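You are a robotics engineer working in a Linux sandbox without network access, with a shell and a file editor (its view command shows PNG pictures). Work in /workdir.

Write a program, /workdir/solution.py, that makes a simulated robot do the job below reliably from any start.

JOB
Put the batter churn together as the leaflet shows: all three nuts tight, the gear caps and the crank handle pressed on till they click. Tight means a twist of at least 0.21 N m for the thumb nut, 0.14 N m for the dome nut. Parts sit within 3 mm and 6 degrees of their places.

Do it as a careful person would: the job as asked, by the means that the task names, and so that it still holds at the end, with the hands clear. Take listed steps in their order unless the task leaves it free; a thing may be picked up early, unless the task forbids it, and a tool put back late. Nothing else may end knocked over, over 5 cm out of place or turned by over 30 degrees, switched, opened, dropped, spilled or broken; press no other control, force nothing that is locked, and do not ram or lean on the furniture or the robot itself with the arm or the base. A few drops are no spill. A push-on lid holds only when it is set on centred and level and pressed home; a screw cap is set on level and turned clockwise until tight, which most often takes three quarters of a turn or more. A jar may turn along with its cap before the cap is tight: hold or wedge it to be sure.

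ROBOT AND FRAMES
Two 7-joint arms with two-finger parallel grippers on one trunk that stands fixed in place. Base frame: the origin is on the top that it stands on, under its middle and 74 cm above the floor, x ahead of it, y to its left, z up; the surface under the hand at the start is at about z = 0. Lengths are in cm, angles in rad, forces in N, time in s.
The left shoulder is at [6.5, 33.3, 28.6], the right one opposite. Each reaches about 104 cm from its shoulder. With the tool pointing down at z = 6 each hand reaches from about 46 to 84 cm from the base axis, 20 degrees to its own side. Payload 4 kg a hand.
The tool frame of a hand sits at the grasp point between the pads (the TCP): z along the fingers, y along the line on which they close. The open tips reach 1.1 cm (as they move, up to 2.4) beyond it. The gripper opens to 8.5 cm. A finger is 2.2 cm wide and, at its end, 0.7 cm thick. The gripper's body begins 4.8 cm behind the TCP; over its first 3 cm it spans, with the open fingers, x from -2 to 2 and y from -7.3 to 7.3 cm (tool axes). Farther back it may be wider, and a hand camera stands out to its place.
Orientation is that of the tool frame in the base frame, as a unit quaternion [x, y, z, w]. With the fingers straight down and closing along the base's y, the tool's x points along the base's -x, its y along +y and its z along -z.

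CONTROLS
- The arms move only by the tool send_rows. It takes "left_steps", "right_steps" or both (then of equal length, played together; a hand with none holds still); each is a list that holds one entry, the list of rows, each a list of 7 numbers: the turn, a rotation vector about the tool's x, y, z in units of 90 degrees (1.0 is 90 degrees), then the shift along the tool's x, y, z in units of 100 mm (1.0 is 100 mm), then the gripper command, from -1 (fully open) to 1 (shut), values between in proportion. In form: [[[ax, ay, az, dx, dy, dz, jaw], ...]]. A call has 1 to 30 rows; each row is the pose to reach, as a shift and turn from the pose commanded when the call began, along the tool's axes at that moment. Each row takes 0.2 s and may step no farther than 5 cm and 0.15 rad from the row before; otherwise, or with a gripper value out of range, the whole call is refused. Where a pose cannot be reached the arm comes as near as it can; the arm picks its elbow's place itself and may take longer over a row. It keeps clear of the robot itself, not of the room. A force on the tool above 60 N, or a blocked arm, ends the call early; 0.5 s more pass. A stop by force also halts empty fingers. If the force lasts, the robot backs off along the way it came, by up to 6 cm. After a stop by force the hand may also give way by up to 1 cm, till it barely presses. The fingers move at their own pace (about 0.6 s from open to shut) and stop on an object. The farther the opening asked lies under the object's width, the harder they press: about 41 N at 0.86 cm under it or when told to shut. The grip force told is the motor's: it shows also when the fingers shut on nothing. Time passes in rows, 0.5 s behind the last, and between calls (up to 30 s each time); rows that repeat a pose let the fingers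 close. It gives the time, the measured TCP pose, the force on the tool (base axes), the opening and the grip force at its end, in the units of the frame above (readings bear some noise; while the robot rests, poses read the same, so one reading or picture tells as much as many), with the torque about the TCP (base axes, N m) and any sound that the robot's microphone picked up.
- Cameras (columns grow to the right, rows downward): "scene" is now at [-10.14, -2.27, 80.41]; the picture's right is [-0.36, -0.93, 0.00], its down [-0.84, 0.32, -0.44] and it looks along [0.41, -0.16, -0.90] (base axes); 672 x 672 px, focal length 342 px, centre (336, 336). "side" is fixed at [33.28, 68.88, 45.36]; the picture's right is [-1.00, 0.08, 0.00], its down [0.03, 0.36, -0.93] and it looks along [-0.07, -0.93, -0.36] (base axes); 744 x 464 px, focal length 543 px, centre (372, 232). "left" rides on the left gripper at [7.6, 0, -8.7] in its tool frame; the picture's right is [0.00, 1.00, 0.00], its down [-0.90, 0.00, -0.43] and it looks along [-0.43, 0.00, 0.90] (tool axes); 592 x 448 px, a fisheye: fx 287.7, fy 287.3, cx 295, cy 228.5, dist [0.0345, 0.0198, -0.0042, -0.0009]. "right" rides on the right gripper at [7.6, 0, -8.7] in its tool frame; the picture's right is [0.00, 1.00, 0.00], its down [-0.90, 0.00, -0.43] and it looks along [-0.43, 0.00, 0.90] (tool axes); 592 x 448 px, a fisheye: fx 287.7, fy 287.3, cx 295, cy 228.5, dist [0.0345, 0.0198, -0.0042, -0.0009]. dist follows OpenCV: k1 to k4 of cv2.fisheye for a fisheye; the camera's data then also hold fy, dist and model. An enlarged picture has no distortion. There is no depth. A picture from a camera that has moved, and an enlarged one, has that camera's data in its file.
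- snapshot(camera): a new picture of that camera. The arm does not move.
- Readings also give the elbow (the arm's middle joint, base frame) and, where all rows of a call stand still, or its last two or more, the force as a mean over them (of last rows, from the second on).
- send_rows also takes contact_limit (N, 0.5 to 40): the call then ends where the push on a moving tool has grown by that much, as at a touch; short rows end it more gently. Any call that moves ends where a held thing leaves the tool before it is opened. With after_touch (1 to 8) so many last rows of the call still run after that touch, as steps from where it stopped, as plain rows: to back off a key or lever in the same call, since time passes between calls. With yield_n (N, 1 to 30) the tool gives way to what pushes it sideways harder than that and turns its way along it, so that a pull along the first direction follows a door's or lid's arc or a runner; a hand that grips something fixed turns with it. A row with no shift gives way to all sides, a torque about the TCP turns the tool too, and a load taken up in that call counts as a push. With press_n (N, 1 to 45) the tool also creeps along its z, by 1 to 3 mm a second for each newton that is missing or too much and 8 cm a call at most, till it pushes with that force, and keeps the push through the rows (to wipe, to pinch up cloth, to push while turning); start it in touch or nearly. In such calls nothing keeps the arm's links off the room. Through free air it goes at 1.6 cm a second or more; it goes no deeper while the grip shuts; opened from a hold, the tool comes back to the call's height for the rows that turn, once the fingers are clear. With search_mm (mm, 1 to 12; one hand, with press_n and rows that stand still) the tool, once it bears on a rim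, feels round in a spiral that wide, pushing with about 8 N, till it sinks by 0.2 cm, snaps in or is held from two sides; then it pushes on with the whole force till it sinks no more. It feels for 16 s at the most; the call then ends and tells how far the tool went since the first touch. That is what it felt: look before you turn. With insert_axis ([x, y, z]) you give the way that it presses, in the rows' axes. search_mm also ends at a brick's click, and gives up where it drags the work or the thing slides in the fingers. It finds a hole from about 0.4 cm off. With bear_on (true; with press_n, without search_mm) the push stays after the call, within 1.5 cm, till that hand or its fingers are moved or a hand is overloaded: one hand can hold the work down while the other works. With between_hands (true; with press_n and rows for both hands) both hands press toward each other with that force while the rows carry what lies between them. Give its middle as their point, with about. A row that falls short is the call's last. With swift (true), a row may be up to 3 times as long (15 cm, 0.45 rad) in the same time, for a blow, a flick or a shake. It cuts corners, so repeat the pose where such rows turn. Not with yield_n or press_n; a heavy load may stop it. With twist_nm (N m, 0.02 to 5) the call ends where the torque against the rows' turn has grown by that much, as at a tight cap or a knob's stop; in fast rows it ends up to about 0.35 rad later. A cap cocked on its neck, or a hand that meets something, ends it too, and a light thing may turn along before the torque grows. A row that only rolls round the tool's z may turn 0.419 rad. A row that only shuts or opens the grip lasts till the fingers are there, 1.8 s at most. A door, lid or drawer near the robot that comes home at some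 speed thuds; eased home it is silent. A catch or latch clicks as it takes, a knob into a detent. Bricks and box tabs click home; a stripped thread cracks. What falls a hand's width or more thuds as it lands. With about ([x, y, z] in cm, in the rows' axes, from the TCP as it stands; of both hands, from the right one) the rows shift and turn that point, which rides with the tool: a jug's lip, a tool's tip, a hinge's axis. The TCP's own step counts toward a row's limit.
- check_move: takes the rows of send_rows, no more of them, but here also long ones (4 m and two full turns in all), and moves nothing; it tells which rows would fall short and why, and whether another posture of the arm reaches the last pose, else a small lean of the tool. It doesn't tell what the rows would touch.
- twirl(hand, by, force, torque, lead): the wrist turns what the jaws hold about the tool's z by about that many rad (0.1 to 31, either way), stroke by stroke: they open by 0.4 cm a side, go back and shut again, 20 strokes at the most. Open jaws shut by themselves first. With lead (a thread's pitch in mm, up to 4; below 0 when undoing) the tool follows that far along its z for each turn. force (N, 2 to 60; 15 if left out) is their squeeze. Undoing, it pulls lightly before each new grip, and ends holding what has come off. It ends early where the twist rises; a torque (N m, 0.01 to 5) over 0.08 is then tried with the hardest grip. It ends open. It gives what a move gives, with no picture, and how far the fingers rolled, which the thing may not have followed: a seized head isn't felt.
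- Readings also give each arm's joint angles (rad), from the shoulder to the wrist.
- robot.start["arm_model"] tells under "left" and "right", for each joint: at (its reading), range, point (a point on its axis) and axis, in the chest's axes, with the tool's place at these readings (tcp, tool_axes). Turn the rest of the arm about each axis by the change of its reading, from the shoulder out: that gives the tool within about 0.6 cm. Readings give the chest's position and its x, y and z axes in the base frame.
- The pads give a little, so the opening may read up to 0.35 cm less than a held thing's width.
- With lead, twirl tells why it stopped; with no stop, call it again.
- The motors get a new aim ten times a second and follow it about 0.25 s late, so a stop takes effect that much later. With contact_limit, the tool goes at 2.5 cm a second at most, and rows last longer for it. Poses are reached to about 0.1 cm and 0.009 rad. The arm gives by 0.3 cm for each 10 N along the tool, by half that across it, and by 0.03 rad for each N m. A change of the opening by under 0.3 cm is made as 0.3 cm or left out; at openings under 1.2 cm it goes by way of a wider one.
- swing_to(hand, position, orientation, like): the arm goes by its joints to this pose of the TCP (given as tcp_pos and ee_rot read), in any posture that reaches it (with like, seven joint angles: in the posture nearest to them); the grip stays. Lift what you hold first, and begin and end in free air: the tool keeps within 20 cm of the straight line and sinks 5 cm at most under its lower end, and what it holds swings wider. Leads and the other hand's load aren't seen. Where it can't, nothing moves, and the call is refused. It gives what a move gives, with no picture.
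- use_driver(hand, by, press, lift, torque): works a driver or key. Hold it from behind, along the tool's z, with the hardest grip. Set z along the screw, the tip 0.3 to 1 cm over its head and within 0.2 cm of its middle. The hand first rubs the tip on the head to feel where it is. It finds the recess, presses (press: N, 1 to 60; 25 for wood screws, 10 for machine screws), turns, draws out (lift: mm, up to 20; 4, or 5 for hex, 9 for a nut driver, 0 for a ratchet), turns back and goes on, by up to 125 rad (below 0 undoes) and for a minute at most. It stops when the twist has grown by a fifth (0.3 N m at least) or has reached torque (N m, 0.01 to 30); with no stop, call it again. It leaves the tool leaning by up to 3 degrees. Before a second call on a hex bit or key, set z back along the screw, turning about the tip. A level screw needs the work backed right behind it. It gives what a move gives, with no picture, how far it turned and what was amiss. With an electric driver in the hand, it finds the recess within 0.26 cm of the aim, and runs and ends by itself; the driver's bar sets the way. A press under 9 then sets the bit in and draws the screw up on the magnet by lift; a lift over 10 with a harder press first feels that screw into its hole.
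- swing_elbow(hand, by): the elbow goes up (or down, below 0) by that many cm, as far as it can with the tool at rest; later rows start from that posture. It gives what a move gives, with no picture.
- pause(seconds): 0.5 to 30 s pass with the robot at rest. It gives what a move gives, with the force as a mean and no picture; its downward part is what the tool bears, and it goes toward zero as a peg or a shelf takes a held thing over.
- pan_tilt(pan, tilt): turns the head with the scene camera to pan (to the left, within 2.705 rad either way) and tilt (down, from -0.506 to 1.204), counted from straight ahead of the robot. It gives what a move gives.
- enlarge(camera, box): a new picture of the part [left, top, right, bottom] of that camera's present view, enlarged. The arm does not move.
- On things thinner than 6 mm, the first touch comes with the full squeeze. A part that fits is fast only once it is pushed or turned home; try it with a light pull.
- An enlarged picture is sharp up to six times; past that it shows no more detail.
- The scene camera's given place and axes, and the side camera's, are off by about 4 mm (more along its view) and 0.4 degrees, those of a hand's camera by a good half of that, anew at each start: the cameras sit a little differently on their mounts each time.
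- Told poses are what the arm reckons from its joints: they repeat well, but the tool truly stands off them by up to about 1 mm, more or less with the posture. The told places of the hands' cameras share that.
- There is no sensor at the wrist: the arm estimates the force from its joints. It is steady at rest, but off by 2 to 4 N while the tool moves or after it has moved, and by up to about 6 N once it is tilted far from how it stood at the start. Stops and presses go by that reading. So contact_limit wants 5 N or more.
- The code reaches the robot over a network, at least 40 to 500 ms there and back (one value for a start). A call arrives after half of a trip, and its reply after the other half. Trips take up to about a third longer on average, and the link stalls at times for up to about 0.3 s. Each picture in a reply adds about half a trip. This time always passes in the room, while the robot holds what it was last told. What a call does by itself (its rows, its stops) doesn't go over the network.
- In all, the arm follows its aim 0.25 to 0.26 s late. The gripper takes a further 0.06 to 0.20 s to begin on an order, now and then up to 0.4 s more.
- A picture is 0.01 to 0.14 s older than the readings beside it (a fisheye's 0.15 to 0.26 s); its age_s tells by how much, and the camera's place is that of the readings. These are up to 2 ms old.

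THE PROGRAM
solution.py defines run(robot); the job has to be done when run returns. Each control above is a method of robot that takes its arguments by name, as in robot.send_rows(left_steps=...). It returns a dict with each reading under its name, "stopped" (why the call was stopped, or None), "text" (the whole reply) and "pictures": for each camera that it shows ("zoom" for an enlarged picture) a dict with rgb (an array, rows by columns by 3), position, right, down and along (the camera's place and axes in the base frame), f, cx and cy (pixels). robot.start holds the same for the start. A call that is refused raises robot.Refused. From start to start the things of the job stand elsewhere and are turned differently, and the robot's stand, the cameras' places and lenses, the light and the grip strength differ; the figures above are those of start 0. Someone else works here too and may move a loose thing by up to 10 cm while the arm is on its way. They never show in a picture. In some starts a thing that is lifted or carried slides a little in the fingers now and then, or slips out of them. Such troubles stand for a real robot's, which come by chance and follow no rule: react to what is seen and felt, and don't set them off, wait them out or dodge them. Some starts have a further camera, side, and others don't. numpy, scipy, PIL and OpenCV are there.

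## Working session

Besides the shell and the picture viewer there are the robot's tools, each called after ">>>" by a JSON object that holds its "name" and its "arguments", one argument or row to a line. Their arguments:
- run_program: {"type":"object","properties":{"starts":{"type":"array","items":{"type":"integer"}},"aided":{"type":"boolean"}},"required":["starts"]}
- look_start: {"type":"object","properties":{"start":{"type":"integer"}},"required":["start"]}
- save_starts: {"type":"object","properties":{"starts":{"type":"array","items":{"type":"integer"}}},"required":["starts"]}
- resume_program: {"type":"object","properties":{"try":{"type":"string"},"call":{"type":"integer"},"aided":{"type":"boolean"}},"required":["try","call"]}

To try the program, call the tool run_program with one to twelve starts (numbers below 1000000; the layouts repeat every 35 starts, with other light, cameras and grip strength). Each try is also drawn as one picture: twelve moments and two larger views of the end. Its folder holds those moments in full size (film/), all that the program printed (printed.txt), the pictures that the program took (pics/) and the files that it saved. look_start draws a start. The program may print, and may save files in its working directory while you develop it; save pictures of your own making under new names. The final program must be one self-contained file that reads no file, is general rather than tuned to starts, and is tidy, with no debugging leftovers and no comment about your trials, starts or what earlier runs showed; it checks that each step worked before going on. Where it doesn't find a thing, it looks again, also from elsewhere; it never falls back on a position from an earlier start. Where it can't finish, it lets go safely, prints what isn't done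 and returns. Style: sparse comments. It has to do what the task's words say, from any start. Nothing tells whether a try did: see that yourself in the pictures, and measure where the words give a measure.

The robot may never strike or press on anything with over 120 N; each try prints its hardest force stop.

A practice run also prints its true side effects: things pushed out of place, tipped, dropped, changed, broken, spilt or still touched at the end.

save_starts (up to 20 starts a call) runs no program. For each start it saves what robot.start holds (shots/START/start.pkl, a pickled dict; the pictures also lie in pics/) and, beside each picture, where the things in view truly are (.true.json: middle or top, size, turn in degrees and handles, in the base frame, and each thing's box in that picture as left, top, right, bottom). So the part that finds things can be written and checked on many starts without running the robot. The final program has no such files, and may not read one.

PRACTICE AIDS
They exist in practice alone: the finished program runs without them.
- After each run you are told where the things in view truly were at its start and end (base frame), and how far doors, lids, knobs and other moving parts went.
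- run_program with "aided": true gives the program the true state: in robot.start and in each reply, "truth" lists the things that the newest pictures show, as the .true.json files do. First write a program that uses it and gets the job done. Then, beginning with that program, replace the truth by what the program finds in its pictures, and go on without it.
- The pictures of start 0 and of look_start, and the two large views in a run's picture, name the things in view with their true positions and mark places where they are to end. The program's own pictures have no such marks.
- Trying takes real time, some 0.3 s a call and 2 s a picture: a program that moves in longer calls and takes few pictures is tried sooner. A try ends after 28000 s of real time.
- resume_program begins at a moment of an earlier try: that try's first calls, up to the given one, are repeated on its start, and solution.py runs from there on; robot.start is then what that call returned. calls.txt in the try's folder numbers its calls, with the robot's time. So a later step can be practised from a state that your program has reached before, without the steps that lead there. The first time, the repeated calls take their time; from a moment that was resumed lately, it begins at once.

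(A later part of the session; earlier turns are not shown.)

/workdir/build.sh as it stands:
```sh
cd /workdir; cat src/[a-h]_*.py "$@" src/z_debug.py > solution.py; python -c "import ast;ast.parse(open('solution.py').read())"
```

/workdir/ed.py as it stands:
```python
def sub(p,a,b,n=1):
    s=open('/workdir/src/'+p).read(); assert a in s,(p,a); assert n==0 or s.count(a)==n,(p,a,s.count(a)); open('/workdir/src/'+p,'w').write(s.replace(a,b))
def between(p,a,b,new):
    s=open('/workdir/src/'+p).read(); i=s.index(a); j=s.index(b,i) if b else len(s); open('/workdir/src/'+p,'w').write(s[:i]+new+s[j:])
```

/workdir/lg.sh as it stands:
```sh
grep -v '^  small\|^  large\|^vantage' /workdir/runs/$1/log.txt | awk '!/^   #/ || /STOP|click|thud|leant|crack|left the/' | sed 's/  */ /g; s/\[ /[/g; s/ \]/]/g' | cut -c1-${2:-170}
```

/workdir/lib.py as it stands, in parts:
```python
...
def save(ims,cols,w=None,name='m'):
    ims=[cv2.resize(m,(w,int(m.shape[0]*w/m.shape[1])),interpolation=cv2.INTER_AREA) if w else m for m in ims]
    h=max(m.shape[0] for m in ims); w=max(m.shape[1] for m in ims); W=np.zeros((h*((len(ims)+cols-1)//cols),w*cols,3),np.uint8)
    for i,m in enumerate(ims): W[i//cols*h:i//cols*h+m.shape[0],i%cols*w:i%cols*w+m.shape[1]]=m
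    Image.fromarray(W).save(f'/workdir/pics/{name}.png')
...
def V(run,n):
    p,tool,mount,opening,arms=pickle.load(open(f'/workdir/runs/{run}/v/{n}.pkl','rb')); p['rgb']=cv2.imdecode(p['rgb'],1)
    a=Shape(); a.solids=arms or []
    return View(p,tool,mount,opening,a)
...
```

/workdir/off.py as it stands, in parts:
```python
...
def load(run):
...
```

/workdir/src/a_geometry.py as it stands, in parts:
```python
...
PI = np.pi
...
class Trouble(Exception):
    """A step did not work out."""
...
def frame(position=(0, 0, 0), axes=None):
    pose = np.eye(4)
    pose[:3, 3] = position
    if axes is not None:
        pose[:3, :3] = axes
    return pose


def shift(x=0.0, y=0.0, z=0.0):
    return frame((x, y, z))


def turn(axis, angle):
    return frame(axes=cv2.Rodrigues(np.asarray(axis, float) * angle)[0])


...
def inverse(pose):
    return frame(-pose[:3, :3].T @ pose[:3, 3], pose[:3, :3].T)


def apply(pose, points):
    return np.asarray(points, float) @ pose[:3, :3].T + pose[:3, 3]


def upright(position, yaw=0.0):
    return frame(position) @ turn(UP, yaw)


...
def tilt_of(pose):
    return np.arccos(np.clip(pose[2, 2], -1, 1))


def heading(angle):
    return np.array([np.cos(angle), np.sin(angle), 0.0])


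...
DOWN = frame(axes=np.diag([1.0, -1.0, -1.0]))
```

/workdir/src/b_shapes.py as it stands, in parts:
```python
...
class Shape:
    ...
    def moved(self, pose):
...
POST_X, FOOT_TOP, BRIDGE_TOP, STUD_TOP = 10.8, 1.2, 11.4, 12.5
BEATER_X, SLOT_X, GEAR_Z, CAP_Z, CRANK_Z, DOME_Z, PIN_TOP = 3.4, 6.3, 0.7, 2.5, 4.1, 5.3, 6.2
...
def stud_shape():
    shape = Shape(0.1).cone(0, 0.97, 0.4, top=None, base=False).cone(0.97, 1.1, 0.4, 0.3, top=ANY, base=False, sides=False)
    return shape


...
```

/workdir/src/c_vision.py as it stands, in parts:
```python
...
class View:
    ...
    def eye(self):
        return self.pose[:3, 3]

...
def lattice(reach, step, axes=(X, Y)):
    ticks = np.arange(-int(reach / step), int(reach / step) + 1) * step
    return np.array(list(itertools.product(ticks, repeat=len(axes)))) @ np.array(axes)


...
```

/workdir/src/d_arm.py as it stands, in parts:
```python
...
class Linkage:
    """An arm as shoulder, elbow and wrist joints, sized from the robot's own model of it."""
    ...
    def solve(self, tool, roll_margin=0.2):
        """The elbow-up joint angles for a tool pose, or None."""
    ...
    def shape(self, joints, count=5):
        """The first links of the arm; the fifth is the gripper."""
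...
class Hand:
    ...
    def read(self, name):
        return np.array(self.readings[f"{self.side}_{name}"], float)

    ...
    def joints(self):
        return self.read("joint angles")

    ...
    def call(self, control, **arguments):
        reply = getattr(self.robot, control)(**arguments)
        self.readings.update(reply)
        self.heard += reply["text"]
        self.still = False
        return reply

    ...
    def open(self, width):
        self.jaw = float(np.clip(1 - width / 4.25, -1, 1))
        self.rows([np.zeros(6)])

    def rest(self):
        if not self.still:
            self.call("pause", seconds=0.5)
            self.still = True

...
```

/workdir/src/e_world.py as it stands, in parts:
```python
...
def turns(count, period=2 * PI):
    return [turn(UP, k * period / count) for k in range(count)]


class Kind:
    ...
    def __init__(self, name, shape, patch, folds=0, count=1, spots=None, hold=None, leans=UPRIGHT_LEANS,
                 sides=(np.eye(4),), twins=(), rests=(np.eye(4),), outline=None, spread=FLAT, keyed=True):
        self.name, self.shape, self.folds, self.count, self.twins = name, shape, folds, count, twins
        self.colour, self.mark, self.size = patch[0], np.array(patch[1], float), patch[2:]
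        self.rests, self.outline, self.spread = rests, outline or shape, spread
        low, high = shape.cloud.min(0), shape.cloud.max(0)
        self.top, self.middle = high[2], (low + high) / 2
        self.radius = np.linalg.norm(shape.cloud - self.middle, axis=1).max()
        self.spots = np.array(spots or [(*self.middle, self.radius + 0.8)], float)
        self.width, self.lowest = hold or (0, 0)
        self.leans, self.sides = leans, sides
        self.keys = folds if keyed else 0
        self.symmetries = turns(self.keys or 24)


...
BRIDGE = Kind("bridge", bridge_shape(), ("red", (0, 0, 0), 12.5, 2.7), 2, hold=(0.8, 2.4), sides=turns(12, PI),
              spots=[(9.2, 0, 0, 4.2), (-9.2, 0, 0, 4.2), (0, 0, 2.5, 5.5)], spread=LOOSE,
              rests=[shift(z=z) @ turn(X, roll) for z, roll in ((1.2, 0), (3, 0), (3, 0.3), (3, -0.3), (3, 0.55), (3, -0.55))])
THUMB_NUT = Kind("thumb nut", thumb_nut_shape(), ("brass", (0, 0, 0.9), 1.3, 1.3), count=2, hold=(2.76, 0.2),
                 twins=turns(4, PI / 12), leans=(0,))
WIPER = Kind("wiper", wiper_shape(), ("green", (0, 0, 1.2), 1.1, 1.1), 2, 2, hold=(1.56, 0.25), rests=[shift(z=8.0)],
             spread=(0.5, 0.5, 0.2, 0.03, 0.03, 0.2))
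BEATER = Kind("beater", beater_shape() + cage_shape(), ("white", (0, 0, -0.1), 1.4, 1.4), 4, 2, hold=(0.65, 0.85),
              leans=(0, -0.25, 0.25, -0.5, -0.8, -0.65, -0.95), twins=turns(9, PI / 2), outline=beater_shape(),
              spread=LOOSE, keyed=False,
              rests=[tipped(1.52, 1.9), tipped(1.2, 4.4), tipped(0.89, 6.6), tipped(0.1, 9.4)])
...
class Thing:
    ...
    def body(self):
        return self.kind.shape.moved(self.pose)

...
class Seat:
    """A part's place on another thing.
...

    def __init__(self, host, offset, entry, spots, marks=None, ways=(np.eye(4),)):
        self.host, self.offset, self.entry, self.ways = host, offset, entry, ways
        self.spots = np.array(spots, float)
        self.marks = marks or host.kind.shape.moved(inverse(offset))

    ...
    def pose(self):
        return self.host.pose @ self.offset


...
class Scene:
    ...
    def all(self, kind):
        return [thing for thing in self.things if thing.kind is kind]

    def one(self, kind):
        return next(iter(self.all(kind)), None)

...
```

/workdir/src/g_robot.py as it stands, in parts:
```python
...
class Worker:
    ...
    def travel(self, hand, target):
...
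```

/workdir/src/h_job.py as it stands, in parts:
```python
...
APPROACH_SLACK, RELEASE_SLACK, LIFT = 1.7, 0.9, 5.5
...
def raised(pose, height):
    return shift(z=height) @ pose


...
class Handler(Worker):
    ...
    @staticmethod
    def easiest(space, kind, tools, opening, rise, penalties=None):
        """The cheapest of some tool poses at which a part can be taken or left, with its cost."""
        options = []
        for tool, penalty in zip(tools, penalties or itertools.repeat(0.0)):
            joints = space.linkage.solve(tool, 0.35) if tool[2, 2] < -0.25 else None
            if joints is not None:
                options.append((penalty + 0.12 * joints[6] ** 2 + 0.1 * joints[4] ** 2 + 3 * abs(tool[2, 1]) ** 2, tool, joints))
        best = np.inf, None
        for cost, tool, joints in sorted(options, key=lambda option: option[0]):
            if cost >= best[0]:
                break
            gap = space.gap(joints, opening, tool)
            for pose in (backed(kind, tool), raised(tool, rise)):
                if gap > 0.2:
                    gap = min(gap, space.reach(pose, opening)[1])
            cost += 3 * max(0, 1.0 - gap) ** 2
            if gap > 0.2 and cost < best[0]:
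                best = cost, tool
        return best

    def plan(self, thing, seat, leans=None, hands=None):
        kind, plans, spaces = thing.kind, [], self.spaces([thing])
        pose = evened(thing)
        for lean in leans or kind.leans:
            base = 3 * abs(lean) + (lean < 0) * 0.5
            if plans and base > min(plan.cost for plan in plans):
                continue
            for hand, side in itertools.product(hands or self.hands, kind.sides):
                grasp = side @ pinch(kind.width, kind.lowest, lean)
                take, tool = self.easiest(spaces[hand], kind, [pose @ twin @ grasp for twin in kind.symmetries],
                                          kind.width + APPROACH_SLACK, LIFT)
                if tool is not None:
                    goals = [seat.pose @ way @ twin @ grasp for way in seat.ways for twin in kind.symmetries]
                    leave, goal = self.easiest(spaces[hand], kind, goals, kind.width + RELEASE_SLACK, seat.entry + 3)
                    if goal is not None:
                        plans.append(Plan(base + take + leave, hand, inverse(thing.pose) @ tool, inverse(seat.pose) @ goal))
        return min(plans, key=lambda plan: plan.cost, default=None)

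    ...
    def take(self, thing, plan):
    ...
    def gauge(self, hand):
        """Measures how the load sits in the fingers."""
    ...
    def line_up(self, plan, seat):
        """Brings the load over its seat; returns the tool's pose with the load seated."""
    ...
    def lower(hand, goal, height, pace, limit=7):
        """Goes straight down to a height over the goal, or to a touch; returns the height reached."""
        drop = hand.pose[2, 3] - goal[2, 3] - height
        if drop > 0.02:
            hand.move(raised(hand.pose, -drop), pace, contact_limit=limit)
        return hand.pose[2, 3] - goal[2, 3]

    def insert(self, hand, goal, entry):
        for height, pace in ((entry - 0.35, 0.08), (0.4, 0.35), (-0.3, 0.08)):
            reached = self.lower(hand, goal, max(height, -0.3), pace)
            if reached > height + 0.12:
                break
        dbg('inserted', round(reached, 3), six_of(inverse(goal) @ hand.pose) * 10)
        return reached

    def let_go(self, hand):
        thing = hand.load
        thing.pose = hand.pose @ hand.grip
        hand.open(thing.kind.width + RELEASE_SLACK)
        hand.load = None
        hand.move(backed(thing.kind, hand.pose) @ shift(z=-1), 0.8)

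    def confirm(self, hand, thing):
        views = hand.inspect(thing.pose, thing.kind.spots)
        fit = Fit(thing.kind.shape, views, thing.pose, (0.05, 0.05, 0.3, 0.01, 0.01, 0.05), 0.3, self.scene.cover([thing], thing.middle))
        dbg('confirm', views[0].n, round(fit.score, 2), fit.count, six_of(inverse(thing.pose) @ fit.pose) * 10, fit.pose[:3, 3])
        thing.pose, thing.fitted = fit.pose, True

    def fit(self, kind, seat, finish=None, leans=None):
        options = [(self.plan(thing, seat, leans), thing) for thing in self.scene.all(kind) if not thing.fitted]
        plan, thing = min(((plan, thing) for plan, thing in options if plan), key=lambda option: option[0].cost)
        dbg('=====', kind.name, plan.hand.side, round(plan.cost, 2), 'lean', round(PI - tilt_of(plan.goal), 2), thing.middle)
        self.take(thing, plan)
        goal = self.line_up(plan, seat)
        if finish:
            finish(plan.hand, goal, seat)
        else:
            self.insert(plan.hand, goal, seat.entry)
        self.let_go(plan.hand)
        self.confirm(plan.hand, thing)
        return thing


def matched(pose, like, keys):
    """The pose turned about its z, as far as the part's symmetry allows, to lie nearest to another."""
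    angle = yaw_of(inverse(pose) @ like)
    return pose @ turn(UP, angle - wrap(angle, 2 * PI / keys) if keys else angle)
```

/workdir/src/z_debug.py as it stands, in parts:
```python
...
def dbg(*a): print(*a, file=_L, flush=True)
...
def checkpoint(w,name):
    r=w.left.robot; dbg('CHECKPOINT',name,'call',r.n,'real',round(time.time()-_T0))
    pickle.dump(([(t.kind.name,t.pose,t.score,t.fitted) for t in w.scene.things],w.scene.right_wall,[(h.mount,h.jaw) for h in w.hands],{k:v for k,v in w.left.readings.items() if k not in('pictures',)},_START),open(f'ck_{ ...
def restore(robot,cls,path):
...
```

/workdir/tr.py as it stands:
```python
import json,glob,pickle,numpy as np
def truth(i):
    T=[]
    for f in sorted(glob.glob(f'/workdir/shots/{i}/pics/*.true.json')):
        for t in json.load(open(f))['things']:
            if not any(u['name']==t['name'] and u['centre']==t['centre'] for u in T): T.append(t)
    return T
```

```bash
cd /workdir && python - <<'E'
from ed import *
sub('e_world.py',"def __init__(self, host, offset, entry, spots, marks=None, ways=(np.eye(4),)):\n        self.host, self.offset, self.entry, self.ways = host, offset, entry, ways",
"def __init__(self, host, offset, entry, spots, marks=None, ways=(np.eye(4),), roll=0.0):\n        self.host, self.offset, self.entry, self.ways, self.roll = host, offset, entry, ways, roll")
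sub('h_job.py',"def easiest(space, kind, tools, opening, rise, penalties=None):","def easiest(space, kind, tools, opening, rise, roll=0.0):")
sub('h_job.py',"for tool, penalty in zip(tools, penalties or itertools.repeat(0.0)):","for tool in tools:")
sub('h_job.py',"options.append((penalty + 0.12 * joints[6] ** 2 +","options.append((0.12 * (joints[6] * space.linkage.signs[6] - roll) ** 2 +")
sub('h_job.py',"kind.width + RELEASE_SLACK, seat.entry + 3)","kind.width + RELEASE_SLACK, seat.entry + 3, seat.roll)")
E
cat > src/x_job.py <<'E'
def screw(w,torque):
    def f(hand, goal, seat):
        r=w.lower(hand, goal, 0.3, 0.08,6)
        dbg('touch', r, hand.joints)
        for k in range(5):
            rep=hand.call('twirl', hand=hand.side, by=31.0, force=15, torque=torque, lead=1.5)
            dbg('h', hand.pose[2,3]-goal[2,3], hand.joints, {k:v for k,v in rep.items() if not k.startswith(('left','right','chest','head','text','pictures','truth'))})
            if rep['stopped'] or rep['fingers rolled']<9: break
    return f
def run(robot):
    w=restore(robot,Handler,'010_start0/ck_bridge.pkl')
    bridge=w.scene.one(BRIDGE)
    for s in (1,-1):
        w.fit(THUMB_NUT,Seat(bridge,shift(s*POST_X),1.1,[(0,0,0.5,1.8)],stud_shape(),roll=-1.3),screw(w,0.3))
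        checkpoint(w,f'nut{s}')
    for s in (1,-1):
        w.fit(WIPER,Seat(bridge,shift(s*SLOT_X),7.4,[(0,0,0,3)]))
        checkpoint(w,f'wiper{s}')
    for s in (1,-1):
        w.fit(BEATER,Seat(bridge,shift(s*BEATER_X),8.85,[(0,0,0,3.2)]))
        checkpoint(w,f'beater{s}')
E
sh build.sh src/x_job.py
```

```text
(no output)
```

>>> {"name": "resume_program", "arguments": {
  "try": "010_start0",
  "call": 187
}}

```text
start 0: the program ran to its end; ended at 540 s after 42 calls; force stops 0; side effects: none; picture: runs/013_start0/film.png
truly, at the start (base frame, cm): churn foot middle [26.6, -16.4, 6.3], turned 82.0 degrees; steel mixing bowl middle [46.1, 12.8, 3.8], turned -68.0 degrees; churn bridge middle [18.4, 11.5, 4.1], turned -150.0 degrees; wire beater middle [44.0, -14.0, 1.8], turned 98.0 degrees; bowl wiper middle [44.5, -54.1, 5.3], turned -88.0 degrees; small gear middle [26.2, -43.6, 1.3], turned -105.0 degrees; wire beater middle [43.2, -28.0, 1.8], turned 133.0 degrees; bowl wiper middle [44.7, -59.6, 5.3], turned -88.0 degrees; small gear middle [24.7, -49.0, 1.3], turned -105.0 degrees; large gear middle [31.3, -56.8, 2.7], turned -105.0 degrees; crank arm middle [26.8, -64.9, 1.7], turned -105.0 degrees; gear cap middle [31.3, -44.9, 1.1], turned -105.0 degrees; thumb nut middle [23.3, -54.4, 1.0], turned -105.0 degrees; gear cap middle [30.0, -49.8, 1.1], turned -105.0 degrees; thumb nut middle [21.8, -60.0, 1.0], turned -105.0 degrees; crank handle middle [20.4, -65.5, 2.2], turned -105.0 degrees
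truly, at the end (base frame, cm): churn foot middle [26.6, -16.4, 6.3], turned 82.0 degrees; steel mixing bowl middle [26.6, -16.3, 5.2], turned -113.0 degrees; churn bridge middle [26.7, -16.4, 13.9], turned -98.0 degrees; wire beater middle [44.0, -14.0, 1.8], turned 98.0 degrees; bowl wiper middle [44.5, -54.1, 5.3], turned -88.0 degrees; small gear middle [26.2, -43.6, 1.3], turned -105.0 degrees; wire beater middle [43.2, -28.0, 1.8], turned 133.0 degrees; bowl wiper middle [44.7, -59.6, 5.3], turned -88.0 degrees; small gear middle [24.7, -49.0, 1.3], turned -105.0 degrees; large gear middle [31.3, -56.8, 2.7], turned -105.0 degrees; crank arm middle [26.8, -64.9, 1.7], turned -105.0 degrees; gear cap middle [31.3, -44.9, 1.1], turned -105.0 degrees; thumb nut middle [28.1, -5.7, 12.0], turned 49.0 degrees; gear cap middle [30.0, -49.8, 1.1], turned -105.0 degrees; thumb nut middle [21.8, -60.0, 1.0], turned -105.0 degrees; crank handle middle [20.4, -65.5, 2.2], turned -105.0 degrees
ValueError: min() iterable argument is empty
```

```bash
cd /workdir && sh lg.sh 013_start0 330
```

```text
===== thumb nut right 1.56 lean 0.0 [23.47 -54.47 1.]
far thumb nut 2 0.76 86 [-0.18 0.07 0.06 -0. -0. 0.14]
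near 3 0.82 161 [23.3 -54.4 0.37] tilt 0.001 sd [0.05 0.06 0.09]
grip 2.77 [0.06 -0.06 -0.01 -0. -0. 0.]
held 4 0.72 72 [-0.31 -0.16 0.12 0.01 -0.06 0.04] free 0.79 [-0.83 -0.18 0.81 0.04 -0.13 0.06]
track 5 0.63 433 [-0.89 0.66 -0.05 0.01 0. -0.06]
seat 6 0.8 45 [0.84 -0.07 0.11 0. -0. -0.] sd [0.08 0.07 0.21]
held 8 0.81 72 [-0.36 0.01 0.05 0. 0.01 0.] free 0.82 [-0.58 -0.01 0.35 0.04 -0.01 0.]
lined [-0.35 0.25 -0.13 0.04 0. 0.]
 #35 t356 r send_ 15r j1.00 {'contact_limit': 6} [28.04, -5.64, 14.64] F [-0.8, -1.6, -0.7] w 2.77 40.8 STOP stopped in row 12 (right hand): the force on the tool changed by as much as was asked; the commanded pose now lies on the row's line, as far along as the tool got 
touch 0.6735086103510017 [0.81 0.33 -0.1 2.06 0.05 0.76 1.27]
h 0.373508610351001 [1.85 0.85 1.58 2.09 -0.91 1.23 -3.06] {'stopped': None, 'time_s': 423.6, 'fingers rolled': 17.977, 'strokes': 6}
h 0.2735086103510014 [1.83 0.85 1.57 2.08 -0.91 1.24 -3.06] {'stopped': None, 'time_s': 483.8, 'fingers rolled': 12.566, 'strokes': 5}
 #38 t535 r twirl {'by': 31.0, 'force': 15, 'torque': 0.3, 'lead': 1.5} [28.04, -5.65, 14.2] F [-0.9, -1.3, -0.5] w 4.07 0.0 ('J', [1.34, 0.365, 0.567, 2.075, -0.257, 0.773, -0.579], 'T', [0.17, -0.11, 0.06]) STOP the twist at the wrist rose to the torque asked for fingers rolled: 6.946 | strokes: 5 | stopped: the twist at the w
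h 0.23350861035100046 [1.34 0.36 0.57 2.08 -0.26 0.77 -0.58] {'stopped': 'the twist at the wrist rose to the torque asked for', 'time_s': 534.7, 'fingers rolled': 6.946, 'strokes': 5}
confirm 9 0.88 55 [0.39 -0.46 -2.87 0.07 0. 0.26] [28.04 -5.65 11.35]
CHECKPOINT nut1 call 42 real 250
 try: _run(spy)
 File "solution.py", line 1536, in run
 w.fit(THUMB_NUT,Seat(bridge,shift(s*POST_X),1.1,[(0,0,0.5,1.8)],stud_shape(),roll=-1.3),screw(w,0.3))
 File "solution.py", line 1506, in fit
 plan, thing = min(((plan, thing) for plan, thing in options if plan), key=lambda option: option[0].cost)
ValueError: min() iterable argument is empty

real 250 cpu 5 calls 42 pics 8
```

```bash
cd /workdir && cat > t1.py <<'E'
exec(open('lib.py').read())
st=pickle.load(open('shots/0/start.pkl','rb'))
for side in ('left','right'):
    L=Linkage(st['arm_model'][side],np.array(st['chest position']))
    print(L.shoulder,L.lengths,L.signs,L.low,L.high)
for z in (2.5,8,14,18,22,26,30):
    print(z,[ (lambda rs:(min(rs),max(rs)) if rs else None)([r for r in np.arange(5,100,1) if L.solve(upright(L.shoulder*(1,1,0)+(r,0,z))@DOWN@turn(Y,lean)) is not None]) for lean in (0,0.3,-0.3,0.6,-0.6)])
for i in range(20):
    T=truth(i); f=[t for t in T if t['name']=='churn foot']
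    nuts=[t['centre'][:2] for t in T if t['name']=='thumb nut']
    if not f: print(i,'none'); continue
    f=f[0]; c=np.array(f['centre'][:2]); d=heading(np.radians(f['yaw']))[:2]*10.8
    print(i,c,f['yaw'],'studs R',[round(np.linalg.norm(c+s*d-(6.5,-33.3))) for s in (1,-1)],'L',[round(np.linalg.norm(c+s*d-(6.5,33.3))) for s in (1,-1)],'nuts R',[round(np.linalg.norm(np.array(n)-(6.5,-33.3))) for n in nuts],'L',[round(np.linalg.norm(np.array(n)-(6.5,33.3))) for n in nuts])
E
python t1.py
```

```text
[ 6.01 33.01 28.59] [42.08 31.44 30.95] [-1.  1.  1.  1.  1.  1.  1.] [-3.05 -2.2  -3.05  0.03 -3.05 -2.04 -3.05] [3.05 2.2  3.05 2.53 3.05 2.04 3.05]
[  6.01 -32.99  28.59] [42.08 31.44 30.95] [ 1.  1. -1.  1. -1.  1. -1.] [-3.05 -2.2  -3.05  0.03 -3.05 -2.04 -3.05] [3.05 2.2  3.05 2.53 3.05 2.04 3.05]
2.5 [(np.int64(26), np.int64(72)), (np.int64(36), np.int64(81)), (np.int64(17), np.int64(63)), (np.int64(44), np.int64(89)), (np.int64(9), np.int64(54))]
8 [(np.int64(25), np.int64(71)), (np.int64(34), np.int64(81)), (np.int64(16), np.int64(62)), (np.int64(44), np.int64(89)), (np.int64(9), np.int64(53))]
14 [(np.int64(21), np.int64(70)), (np.int64(31), np.int64(80)), (np.int64(13), np.int64(61)), (np.int64(42), np.int64(89)), (np.int64(7), np.int64(51))]
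18 [(np.int64(17), np.int64(69)), (np.int64(28), np.int64(79)), (np.int64(9), np.int64(60)), (np.int64(39), np.int64(88)), (np.int64(5), np.int64(49))]
22 [(np.int64(10), np.int64(68)), (np.int64(22), np.int64(77)), (np.int64(5), np.int64(59)), (np.int64(36), np.int64(87)), (np.int64(5), np.int64(46))]
26 [(np.int64(8), np.int64(66)), (np.int64(16), np.int64(76)), (np.int64(5), np.int64(56)), (np.int64(31), np.int64(86)), (np.int64(5), np.int64(43))]
30 [(np.int64(8), np.int64(64)), (np.int64(17), np.int64(74)), (np.int64(5), np.int64(53)), (np.int64(25), np.int64(84)), (np.int64(5), np.int64(38))]
0 [ 26.6 -16.4] 82.0 studs R [35, 20] L [45, 63] nuts R [27, 31] L [89, 95]
1 [20.9 15.5] 88.0 studs R [61, 41] L [16, 32] nuts R [21, 18] L [56, 62]
2 [29.5 14.5] 12.0 studs R [60, 47] L [37, 24] nuts R [27, 22] L [49, 54]
3 [ 35.7 -18.8] -122.0 studs R [24, 42] L [66, 55] nuts R [30, 35] L [92, 98]
4 [26.5  6.7] 11.0 studs R [52, 39] L [39, 30] nuts R [18, 15] L [59, 65]
5 [ 26.7 -17.1] 115.0 studs R [30, 26] L [44, 65] nuts R [23, 28] L [84, 90]
6 [32.7  2. ] -15.0 studs R [49, 41] L [50, 33] nuts R [13, 11] L [62, 68]
7 [30.   4.5] -6.0 studs R [50, 41] L [45, 30] nuts R [24, 22] L [58, 64]
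8 [27.1 14.3] -96.0 studs R [42, 62] L [36, 23] nuts R [23, 20] L [52, 58]
9 [ 30.1 -18.8] -98.0 studs R [22, 36] L [67, 48] nuts R [22, 27] L [86, 91]
10 [ 31.1 -17.6] 47.0 studs R [40, 19] L [54, 61] nuts R [26, 31] L [90, 96]
11 [25.2 15.5] -94.0 studs R [42, 63] L [34, 21] nuts R [22, 18] L [51, 56]
12 [37.1  9.7] -107.0 studs R [43, 63] L [44, 36] nuts R [24, 22] L [58, 64]
13 [36.8  7.4] 174.0 studs R [46, 57] L [32, 49] nuts R [24, 21] L [55, 60]
14 [30.  16.4] 175.0 studs R [52, 60] L [20, 39] nuts R [23, 21] L [56, 62]
15 [35.2 -4.9] -92.0 studs R [33, 49] L [57, 40] nuts R [21, 23] L [75, 80]
16 [ 42.6 -11.4] -84.0 studs R [39, 48] L [67, 49] nuts R [24, 29] L [85, 91]
17 [31.8  9.6] -84.0 studs R [42, 59] L [43, 27] nuts R [16, 16] L [60, 66]
18 [ 33.4 -20.5] -90.0 studs R [27, 36] L [70, 51] nuts R [28, 33] L [89, 95]
19 [ 23.6 -17.8] 173.0 studs R [18, 31] L [50, 59] nuts R [26, 29] L [88, 93]
```

```bash
cd /workdir && python - <<'E'
from ed import *
sub('e_world.py',"def __init__(self, host, offset, entry, spots, marks=None, ways=(np.eye(4),), roll=0.0):\n        self.host, self.offset, self.entry, self.ways, self.roll = host, offset, entry, ways, roll",
"def __init__(self, host, offset, entry=0.0, spots=(), marks=None, ways=(np.eye(4),)):\n        self.host, self.offset, self.entry, self.ways = host, offset, entry, ways")
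sub('h_job.py',"def easiest(space, kind, tools, opening, rise, roll=0.0):","def easiest(space, kind, tools, opening, rise):")
sub('h_job.py',"options.append((0.12 * (joints[6] * space.linkage.signs[6] - roll) ** 2 +","options.append((0.12 * joints[6] ** 2 +")
sub('h_job.py',", seat.entry + 3, seat.roll)",", seat.entry + 3)")
sub('h_job.py',"def plan(self, thing, seat, leans=None, hands=None):\n        kind, plans, spaces = thing.kind, [], self.spaces([thing])","def plan(self, thing, seat, leans, spaces):\n        kind, plans = thing.kind, []")
sub('h_job.py',"for lean in leans or kind.leans:","for lean in leans:")
sub('h_job.py',"itertools.product(hands or self.hands, kind.sides)","itertools.product(self.hands, kind.sides)")
sub('e_world.py',"twins=turns(4, PI / 12), leans=(0,))","twins=turns(4, PI / 12))")
between('h_job.py','    def fit(self, kind','def matched','''    def bare_places(self, thing):
        """Seats on the bare table between the arms, the handiest first."""
        kind, (far, right) = thing.kind, self.scene.walls
        others = cKDTree(np.concatenate([other.body.cloud[:, :2] for other in self.scene.things if other is not thing]))
        spots = lattice(40, 4) + (34, 0, 0)
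        spots = spots[(spots[:, 0] > 18) & (spots[:, 0] < far - 12) & (abs(spots[:, 1] - right - 60) < 48)]
        room = others.query(spots[:, :2])[0] - kind.radius
        order = np.argsort(np.linalg.norm(spots - (38, 0, 0), axis=1) - 3 * np.minimum(room, 8))
        for spot in spots[order][room[order] > 3][:25]:
            for way in turns(1 if kind.rest[2, 2] > 0.9 else 8):
                yield Seat(None, frame(spot - apply(way @ kind.rest, kind.middle) * (1, 1, 0)) @ way @ kind.rest)

    def set_down(self, plan, place):
        hand, goal = plan.hand, place.pose @ plan.goal
        self.travel(hand, raised(goal, 3))
        self.gauge(hand)
        lowest = apply(goal, hand.load_points)[:, 2].min()
        if self.lower(hand, goal, 0.5 - lowest, 0.5) > 0.7 - lowest:
            raise Trouble("the table is not bare there")
        self.lower(hand, goal, -0.15 - lowest, 0.08, 5)
        self.let_go(hand)

    def choose(self, kind, seat, leans):
        """A loose thing of the kind and a plan for it; it is first moved if no hand can do it in one go."""
        things = [thing for thing in self.scene.all(kind) if not thing.fitted]
        options = [(self.plan(thing, seat, leans, self.spaces([thing])), thing) for thing in things]
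        if any(plan for plan, _ in options):
            return min((option for option in options if option[0]), key=lambda option: option[0].cost)
        for thing in things:
            spaces = self.spaces([thing])
            for place in self.bare_places(thing):
                second = self.plan(Thing(kind, place.pose), seat, leans, spaces)
                first = second and self.plan(thing, place, kind.leans, spaces)
                if first:
                    dbg('===== stage', kind.name, first.hand.side, round(first.cost, 2), round(second.cost, 2), place.pose[:3, 3])
                    self.take(thing, first)
                    self.set_down(first, place)
                    return self.choose(kind, seat, leans)
        raise Trouble(f"no hand can bring the {kind.name} to its place")

    def fit(self, kind, seat, finish=None, leans=None):
        plan, thing = self.choose(kind, seat, leans or kind.leans)
        dbg('=====', kind.name, plan.hand.side, round(plan.cost, 2), 'lean', round(PI - tilt_of(plan.goal), 2), thing.middle)
        self.take(thing, plan)
        goal = self.line_up(plan, seat)
        if finish:
            finish(plan.hand, goal, seat)
        else:
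            self.insert(plan.hand, goal, seat.entry)
        self.let_go(plan.hand)
        self.confirm(plan.hand, thing)
        return thing


''')
sub('e_world.py',"self.marks = marks or host.kind.shape.moved(inverse(offset))","self.marks = marks or host and host.kind.shape.moved(inverse(offset))")
sub('e_world.py',"return self.host.pose @ self.offset","return self.host.pose @ self.offset if self.host else self.offset")
sub('e_world.py',"self.rests, self.outline, self.spread = rests, outline or shape, spread","self.rests, self.rest, self.outline, self.spread = rests, rests[0], outline or shape, spread")
E
cat > src/x_job.py <<'E'
def screw(w,torque):
    def f(hand, goal, seat):
        r=w.lower(hand, goal, 0.3, 0.08,6)
        dbg('touch', r, hand.joints)
        for k in range(5):
            rep=hand.call('twirl', hand=hand.side, by=31.0, force=15, torque=torque, lead=1.5)
            dbg('h', hand.pose[2,3]-goal[2,3], hand.joints, {k:v for k,v in rep.items() if not k.startswith(('left','right','chest','head','text','pictures','truth'))})
            if rep['stopped']: break
    return f
def run(robot):
    w=restore(robot,Handler,'013_start0/ck_nut1.pkl')
    bridge=w.scene.one(BRIDGE)
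    for s in (-1,):
        w.fit(THUMB_NUT,Seat(bridge,shift(s*POST_X),1.1,[(0,0,0.5,1.8)],stud_shape()),screw(w,0.3),(0,))
        checkpoint(w,f'nut{s}')
    for s in (1,-1):
        w.fit(WIPER,Seat(bridge,shift(s*SLOT_X),7.4,[(0,0,0,3)]))
        checkpoint(w,f'wiper{s}')
    for s in (1,-1):
        w.fit(BEATER,Seat(bridge,shift(s*BEATER_X),8.85,[(0,0,0,3.2)]))
        checkpoint(w,f'beater{s}')
E
sh build.sh src/x_job.py; tail -1 runs/013_start0/calls.txt
```

```text
229 539.5 s enlarge
```

>>> {"name": "resume_program", "arguments": {
  "try": "013_start0",
  "call": 229
}}

```text
start 0: the program ran to its end; ended at 1063 s after 187 calls; force stops 0; side effects: mx beater1 is still touched; picture: runs/014_start0/film.png
truly, at the start (base frame, cm): churn foot middle [26.6, -16.4, 6.3], turned 82.0 degrees; steel mixing bowl middle [46.1, 12.8, 3.8], turned -68.0 degrees; churn bridge middle [18.4, 11.5, 4.1], turned -150.0 degrees; wire beater middle [44.0, -14.0, 1.8], turned 98.0 degrees; bowl wiper middle [44.5, -54.1, 5.3], turned -88.0 degrees; small gear middle [26.2, -43.6, 1.3], turned -105.0 degrees; wire beater middle [43.2, -28.0, 1.8], turned 133.0 degrees; bowl wiper middle [44.7, -59.6, 5.3], turned -88.0 degrees; small gear middle [24.7, -49.0, 1.3], turned -105.0 degrees; large gear middle [31.3, -56.8, 2.7], turned -105.0 degrees; crank arm middle [26.8, -64.9, 1.7], turned -105.0 degrees; gear cap middle [31.3, -44.9, 1.1], turned -105.0 degrees; thumb nut middle [23.3, -54.4, 1.0], turned -105.0 degrees; gear cap middle [30.0, -49.8, 1.1], turned -105.0 degrees; thumb nut middle [21.8, -60.0, 1.0], turned -105.0 degrees; crank handle middle [20.4, -65.5, 2.2], turned -105.0 degrees
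truly, at the end (base frame, cm): churn foot middle [26.6, -16.4, 6.3], turned 82.0 degrees; steel mixing bowl middle [26.6, -16.3, 5.2], turned -113.0 degrees; churn bridge middle [26.7, -16.4, 13.9], turned -98.0 degrees; wire beater middle [44.0, -14.0, 1.8], turned 98.0 degrees; bowl wiper middle [25.8, -22.6, 8.9], turned 82.0 degrees; small gear middle [26.2, -43.6, 1.3], turned -105.0 degrees; wire beater middle [42.2, 7.7, 7.3], turned 134.0 degrees; bowl wiper middle [27.5, -10.2, 8.9], turned 82.0 degrees; small gear middle [24.7, -49.0, 1.3], turned -105.0 degrees; large gear middle [31.3, -56.8, 2.7], turned -105.0 degrees; crank arm middle [26.8, -64.9, 1.7], turned -105.0 degrees; gear cap middle [31.3, -44.9, 1.1], turned -105.0 degrees; thumb nut middle [28.1, -5.7, 12.0], turned 49.0 degrees; gear cap middle [30.0, -49.8, 1.1], turned -105.0 degrees; thumb nut middle [25.1, -27.1, 12.0], turned -62.0 degrees; crank handle middle [20.4, -65.5, 2.2], turned -105.0 degrees
<run_path>.Trouble: the arm was stopped on its way
```

```bash
cd /workdir && sh lg.sh 014_start0 200
```

```text
===== stage thumb nut right 0.63 1.79 [38. 4. 0.]
far thumb nut 2 0.81 91 [-0.21 0.09 0.06 -0. 0. 0.14]
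near 3 0.8 167 [21.84 -59.99 0.37] tilt 0.0 sd [0.05 0.05 0.09]
grip 2.77 [-0.02 -0.03 0.03 0. -0. 0.]
held 4 0.75 72 [0.07 -0.22 0.15 0.01 -0.06 0.01] free 0.81 [-0.42 -0.24 0.81 0.04 -0.13 0.02]
held 5 0.77 72 [-0.41 0.31 -0.1 -0.02 -0.08 0.01] free 0.79 [-0.22 0.32 -0.38 -0.04 -0.04 0.01]
===== thumb nut left 2.06 lean 0.0 [37.96 3.99 0.52]
far thumb nut 6 0.93 83 [0.11 -0.09 0.22 -0. -0. 0.]
near 7 0.59 150 [38. 4.06 0.03] tilt 0.001 sd [0.06 0.07 0.12]
grip 2.81 [-0.05 -0.01 -0.01 0. 0. -0.]
held 8 0.64 75 [0.33 -0. 0.16 0.02 0.04 0.] free 0.77 [-0.51 0.04 1.28 0. -0.09 -0.02]
track 9 0.64 378 [0.84 -0.53 -0.02 0.01 0. 0.07]
seat 10 0.71 63 [0.61 1.07 0.31 -0. 0. 0.] sd [0.08 0.06 0.22]
held 12 0.65 75 [-0.02 1.34 0.16 -0.01 0.05 0.02] free 0.78 [-0.75 1.4 1.14 -0.04 -0.06 -0.03]
lined [0.2 0.46 -0.36 -0. -0.01 -0.06]
 #62 t643 l send_ 15r j1.00 {'contact_limit': 6} [25.09, -27.01, 14.71] F [1.5, -0.8, -1.5] w 2.81 41.6 STOP stopped in row 9 (left hand): the force on the tool changed by as much as was asked; the co
touch 0.7954496156544426 [1.25 0.9 -0.02 0.95 0.02 1.29 -0.1]
h 0.5254496156544413 [0.98 1.01 -0.76 0.96 0.64 1.36 2.73] {'stopped': None, 'time_s': 705.0, 'fingers rolled': 15.708, 'strokes': 6}
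h 0.2954496156544426 [0.97 1.02 -0.78 0.97 0.65 1.36 2.74] {'stopped': None, 'time_s': 776.9, 'fingers rolled': 15.708, 'strokes': 6}
 #65 t826 l twirl {'by': 31.0, 'force': 15, 'torque': 0.3, 'lead': 1.5} [25.12, -27.02, 14.07] F [1.0, -1.9, 0.5] w 4.22 0.2 ('J', [1.157, 0.916, -0.241, 0.979, 0.192, 1.26, 0.332], 'T', [0.16, 0.07, 
h 0.15544961565444204 [1.16 0.92 -0.24 0.98 0.19 1.26 0.33] {'stopped': 'the twist at the wrist rose to the torque asked for', 'time_s': 825.5, 'fingers rolled': 6.51, 'strokes': 5}
confirm 13 0.89 55 [0.15 0.25 -1.58 -0.01 -0.01 -0.35] [25.09 -27.1 11.42]
CHECKPOINT nut-1 call 69 real 575
===== wiper right 1.66 lean 0.0 [44.68 -59.42 5.21]
far wiper 14 0.77 67 [-0.14 -0.03 0. -0. 0. -0.02]
near 15 0.66 158 [44.69 -59.58 7.86] tilt 0.004 sd [0.16 0.08 0.29]
grip 1.6 [-0. -0. 0.02 0. 0.01 -0.]
held 16 0.58 73 [-0.31 0.1 0.01 0.05 -0.14 -0.07] free 0.76 [-2.71 -0.15 4.03 0.04 -0.04 0.09]
track 17 0.64 370 [-0.25 0.76 -0.06 0.01 -0. -0.07]
seat 18 0.72 163 [-0.25 -0.93 -0.08 -0. 0. 0.04] sd [0.08 0.05 0.19]
held 20 0.58 72 [0.26 -0.63 0.02 -0. -0.05 -0.03] free 0.72 [-1.13 -1.09 2.23 -0.07 0.01 0.17]
lined [0.11 0.11 0.39 0.04 0.04 0.01]
 #107 t897 r send_ 9r j1.00 {'contact_limit': 7} [27.46, -10.22, 14.11] F [0.2, -0.4, 0.3] w 1.6 40.7 STOP stopped in row 7 (right hand): the force on the tool changed by as much as was asked; the com
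inserted 0.112 [0.01 -0.17 -1.12 0.02 -0.03 0.01]
confirm 21 0.55 54 [-0.07 0.31 -0.88 -0.02 -0. -0.19] [27.5 -10.22 11.41]
CHECKPOINT wiper1 call 111 real 632
===== wiper right 1.58 lean 0.0 [44.48 -54. 5.24]
far wiper 22 0.75 87 [-0.12 -0.08 -0.07 0. -0. 0.06]
near 23 0.64 160 [44.54 -54.1 7.86] tilt 0.001 sd [0.14 0.07 0.24]
grip 1.6 [0.03 0.01 0.05 -0. -0. -0.01]
held 24 0.59 72 [-0.34 0.35 0.01 -0.02 -0.13 -0.] free 0.76 [-2.19 0.21 3.11 -0.03 -0.05 0.06]
track 25 0.6 305 [0.56 -0.36 -0.06 0.01 -0. -0.11]
seat 26 0.69 162 [-0.66 -1.53 0.24 0. -0. 0.11] sd [0.06 0.05 0.16]
held 28 0.66 102 [0.06 -0.67 0.01 -0.02 0.33 0.01] free 0.73 [-1.65 -0.76 2.79 -0.03 0.42 -0.07]
lined [0.63 0.51 -0.19 -0.02 -0.07 0.03]
 #143 t960 r send_ 10r j1.00 {'contact_limit': 7} [25.79, -22.59, 14.08] F [-0.9, 0.4, 0.7] w 1.6 41.1 STOP stopped in row 8 (right hand): the force on the tool changed by as much as was asked; the co
inserted 0.058 [0.22 -0.25 -0.59 0.05 0.01 0.02]
confirm 29 0.55 54 [-0. 0.31 -0.36 -0.01 0. -0.03] [25.78 -22.66 11.44]
CHECKPOINT wiper-1 call 147 real 686
===== stage beater left 4.84 3.55 [43.98 9.98 1.9]
far beater 30 0.65 354 [-0.26 0.18 -0.18 -0.01 0. 0.01]
near 31 0.61 703 [45.27 -26.03 1.85] tilt 1.533 sd [0.22 0.06 0.08]
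grip 0.68 [-0. -0.06 -0.04 -0. 0. -0.]
held 32 0.65 314 [0.17 0.09 0.01 -0.1 -0.09 -0.05] free 0.65 [-0.02 0.12 0.42 -0.13 -0.09 -0.06]
held 33 0.68 314 [0.08 -0.43 0.03 -0.01 -0.07 -0.01] free 0.69 [-0.53 -0.36 1.6 -0.01 0.04 -0.02]
===== beater left 3.53 lean 0.5 [41.98 7.96 1.76]
far beater 34 0.72 345 [0.15 -0.34 -0.05 0.01 0.04 0.11]
near 35 0.64 670 [44.17 9.72 1.84] tilt 1.536 sd [0.21 0.07 0.17]
grip 0.72 [-0. -0.07 0.04 0. -0. 0.]
held 36 0.61 296 [-0.67 -0.31 -0.05 0.29 0.05 0.54] free 0.63 [-0.59 -0.38 -0.26 0.32 0.02 0.64]
 REFUSED swing_to left [34.201694562668074, -15.785342578215783, 33.280879844545204] it found no way there; nothing moved
 File "solution.py", line 1548, in fit
 goal = self.line_up(plan, seat)
 File "solution.py", line 1456, in line_up
 self.travel(hand, far)
 File "solution.py", line 1191, in travel
 raise Trouble("the arm was stopped on its way")
<run_path>.Trouble: the arm was stopped on its way

real 837 cpu 102 calls 186 pics 35
```

```bash
cd /workdir && cat > t1.py <<'E'
exec(open('lib.py').read())
ims=[np.clip(V('014_start0',n).rgb*1.3,0,255).astype(np.uint8) for n in (14,15,16,18,19,20,21,28,30,31,32,34,35,36,25)]
save(ims,5,380)
E
python t1.py
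```

```text
(no output)
```

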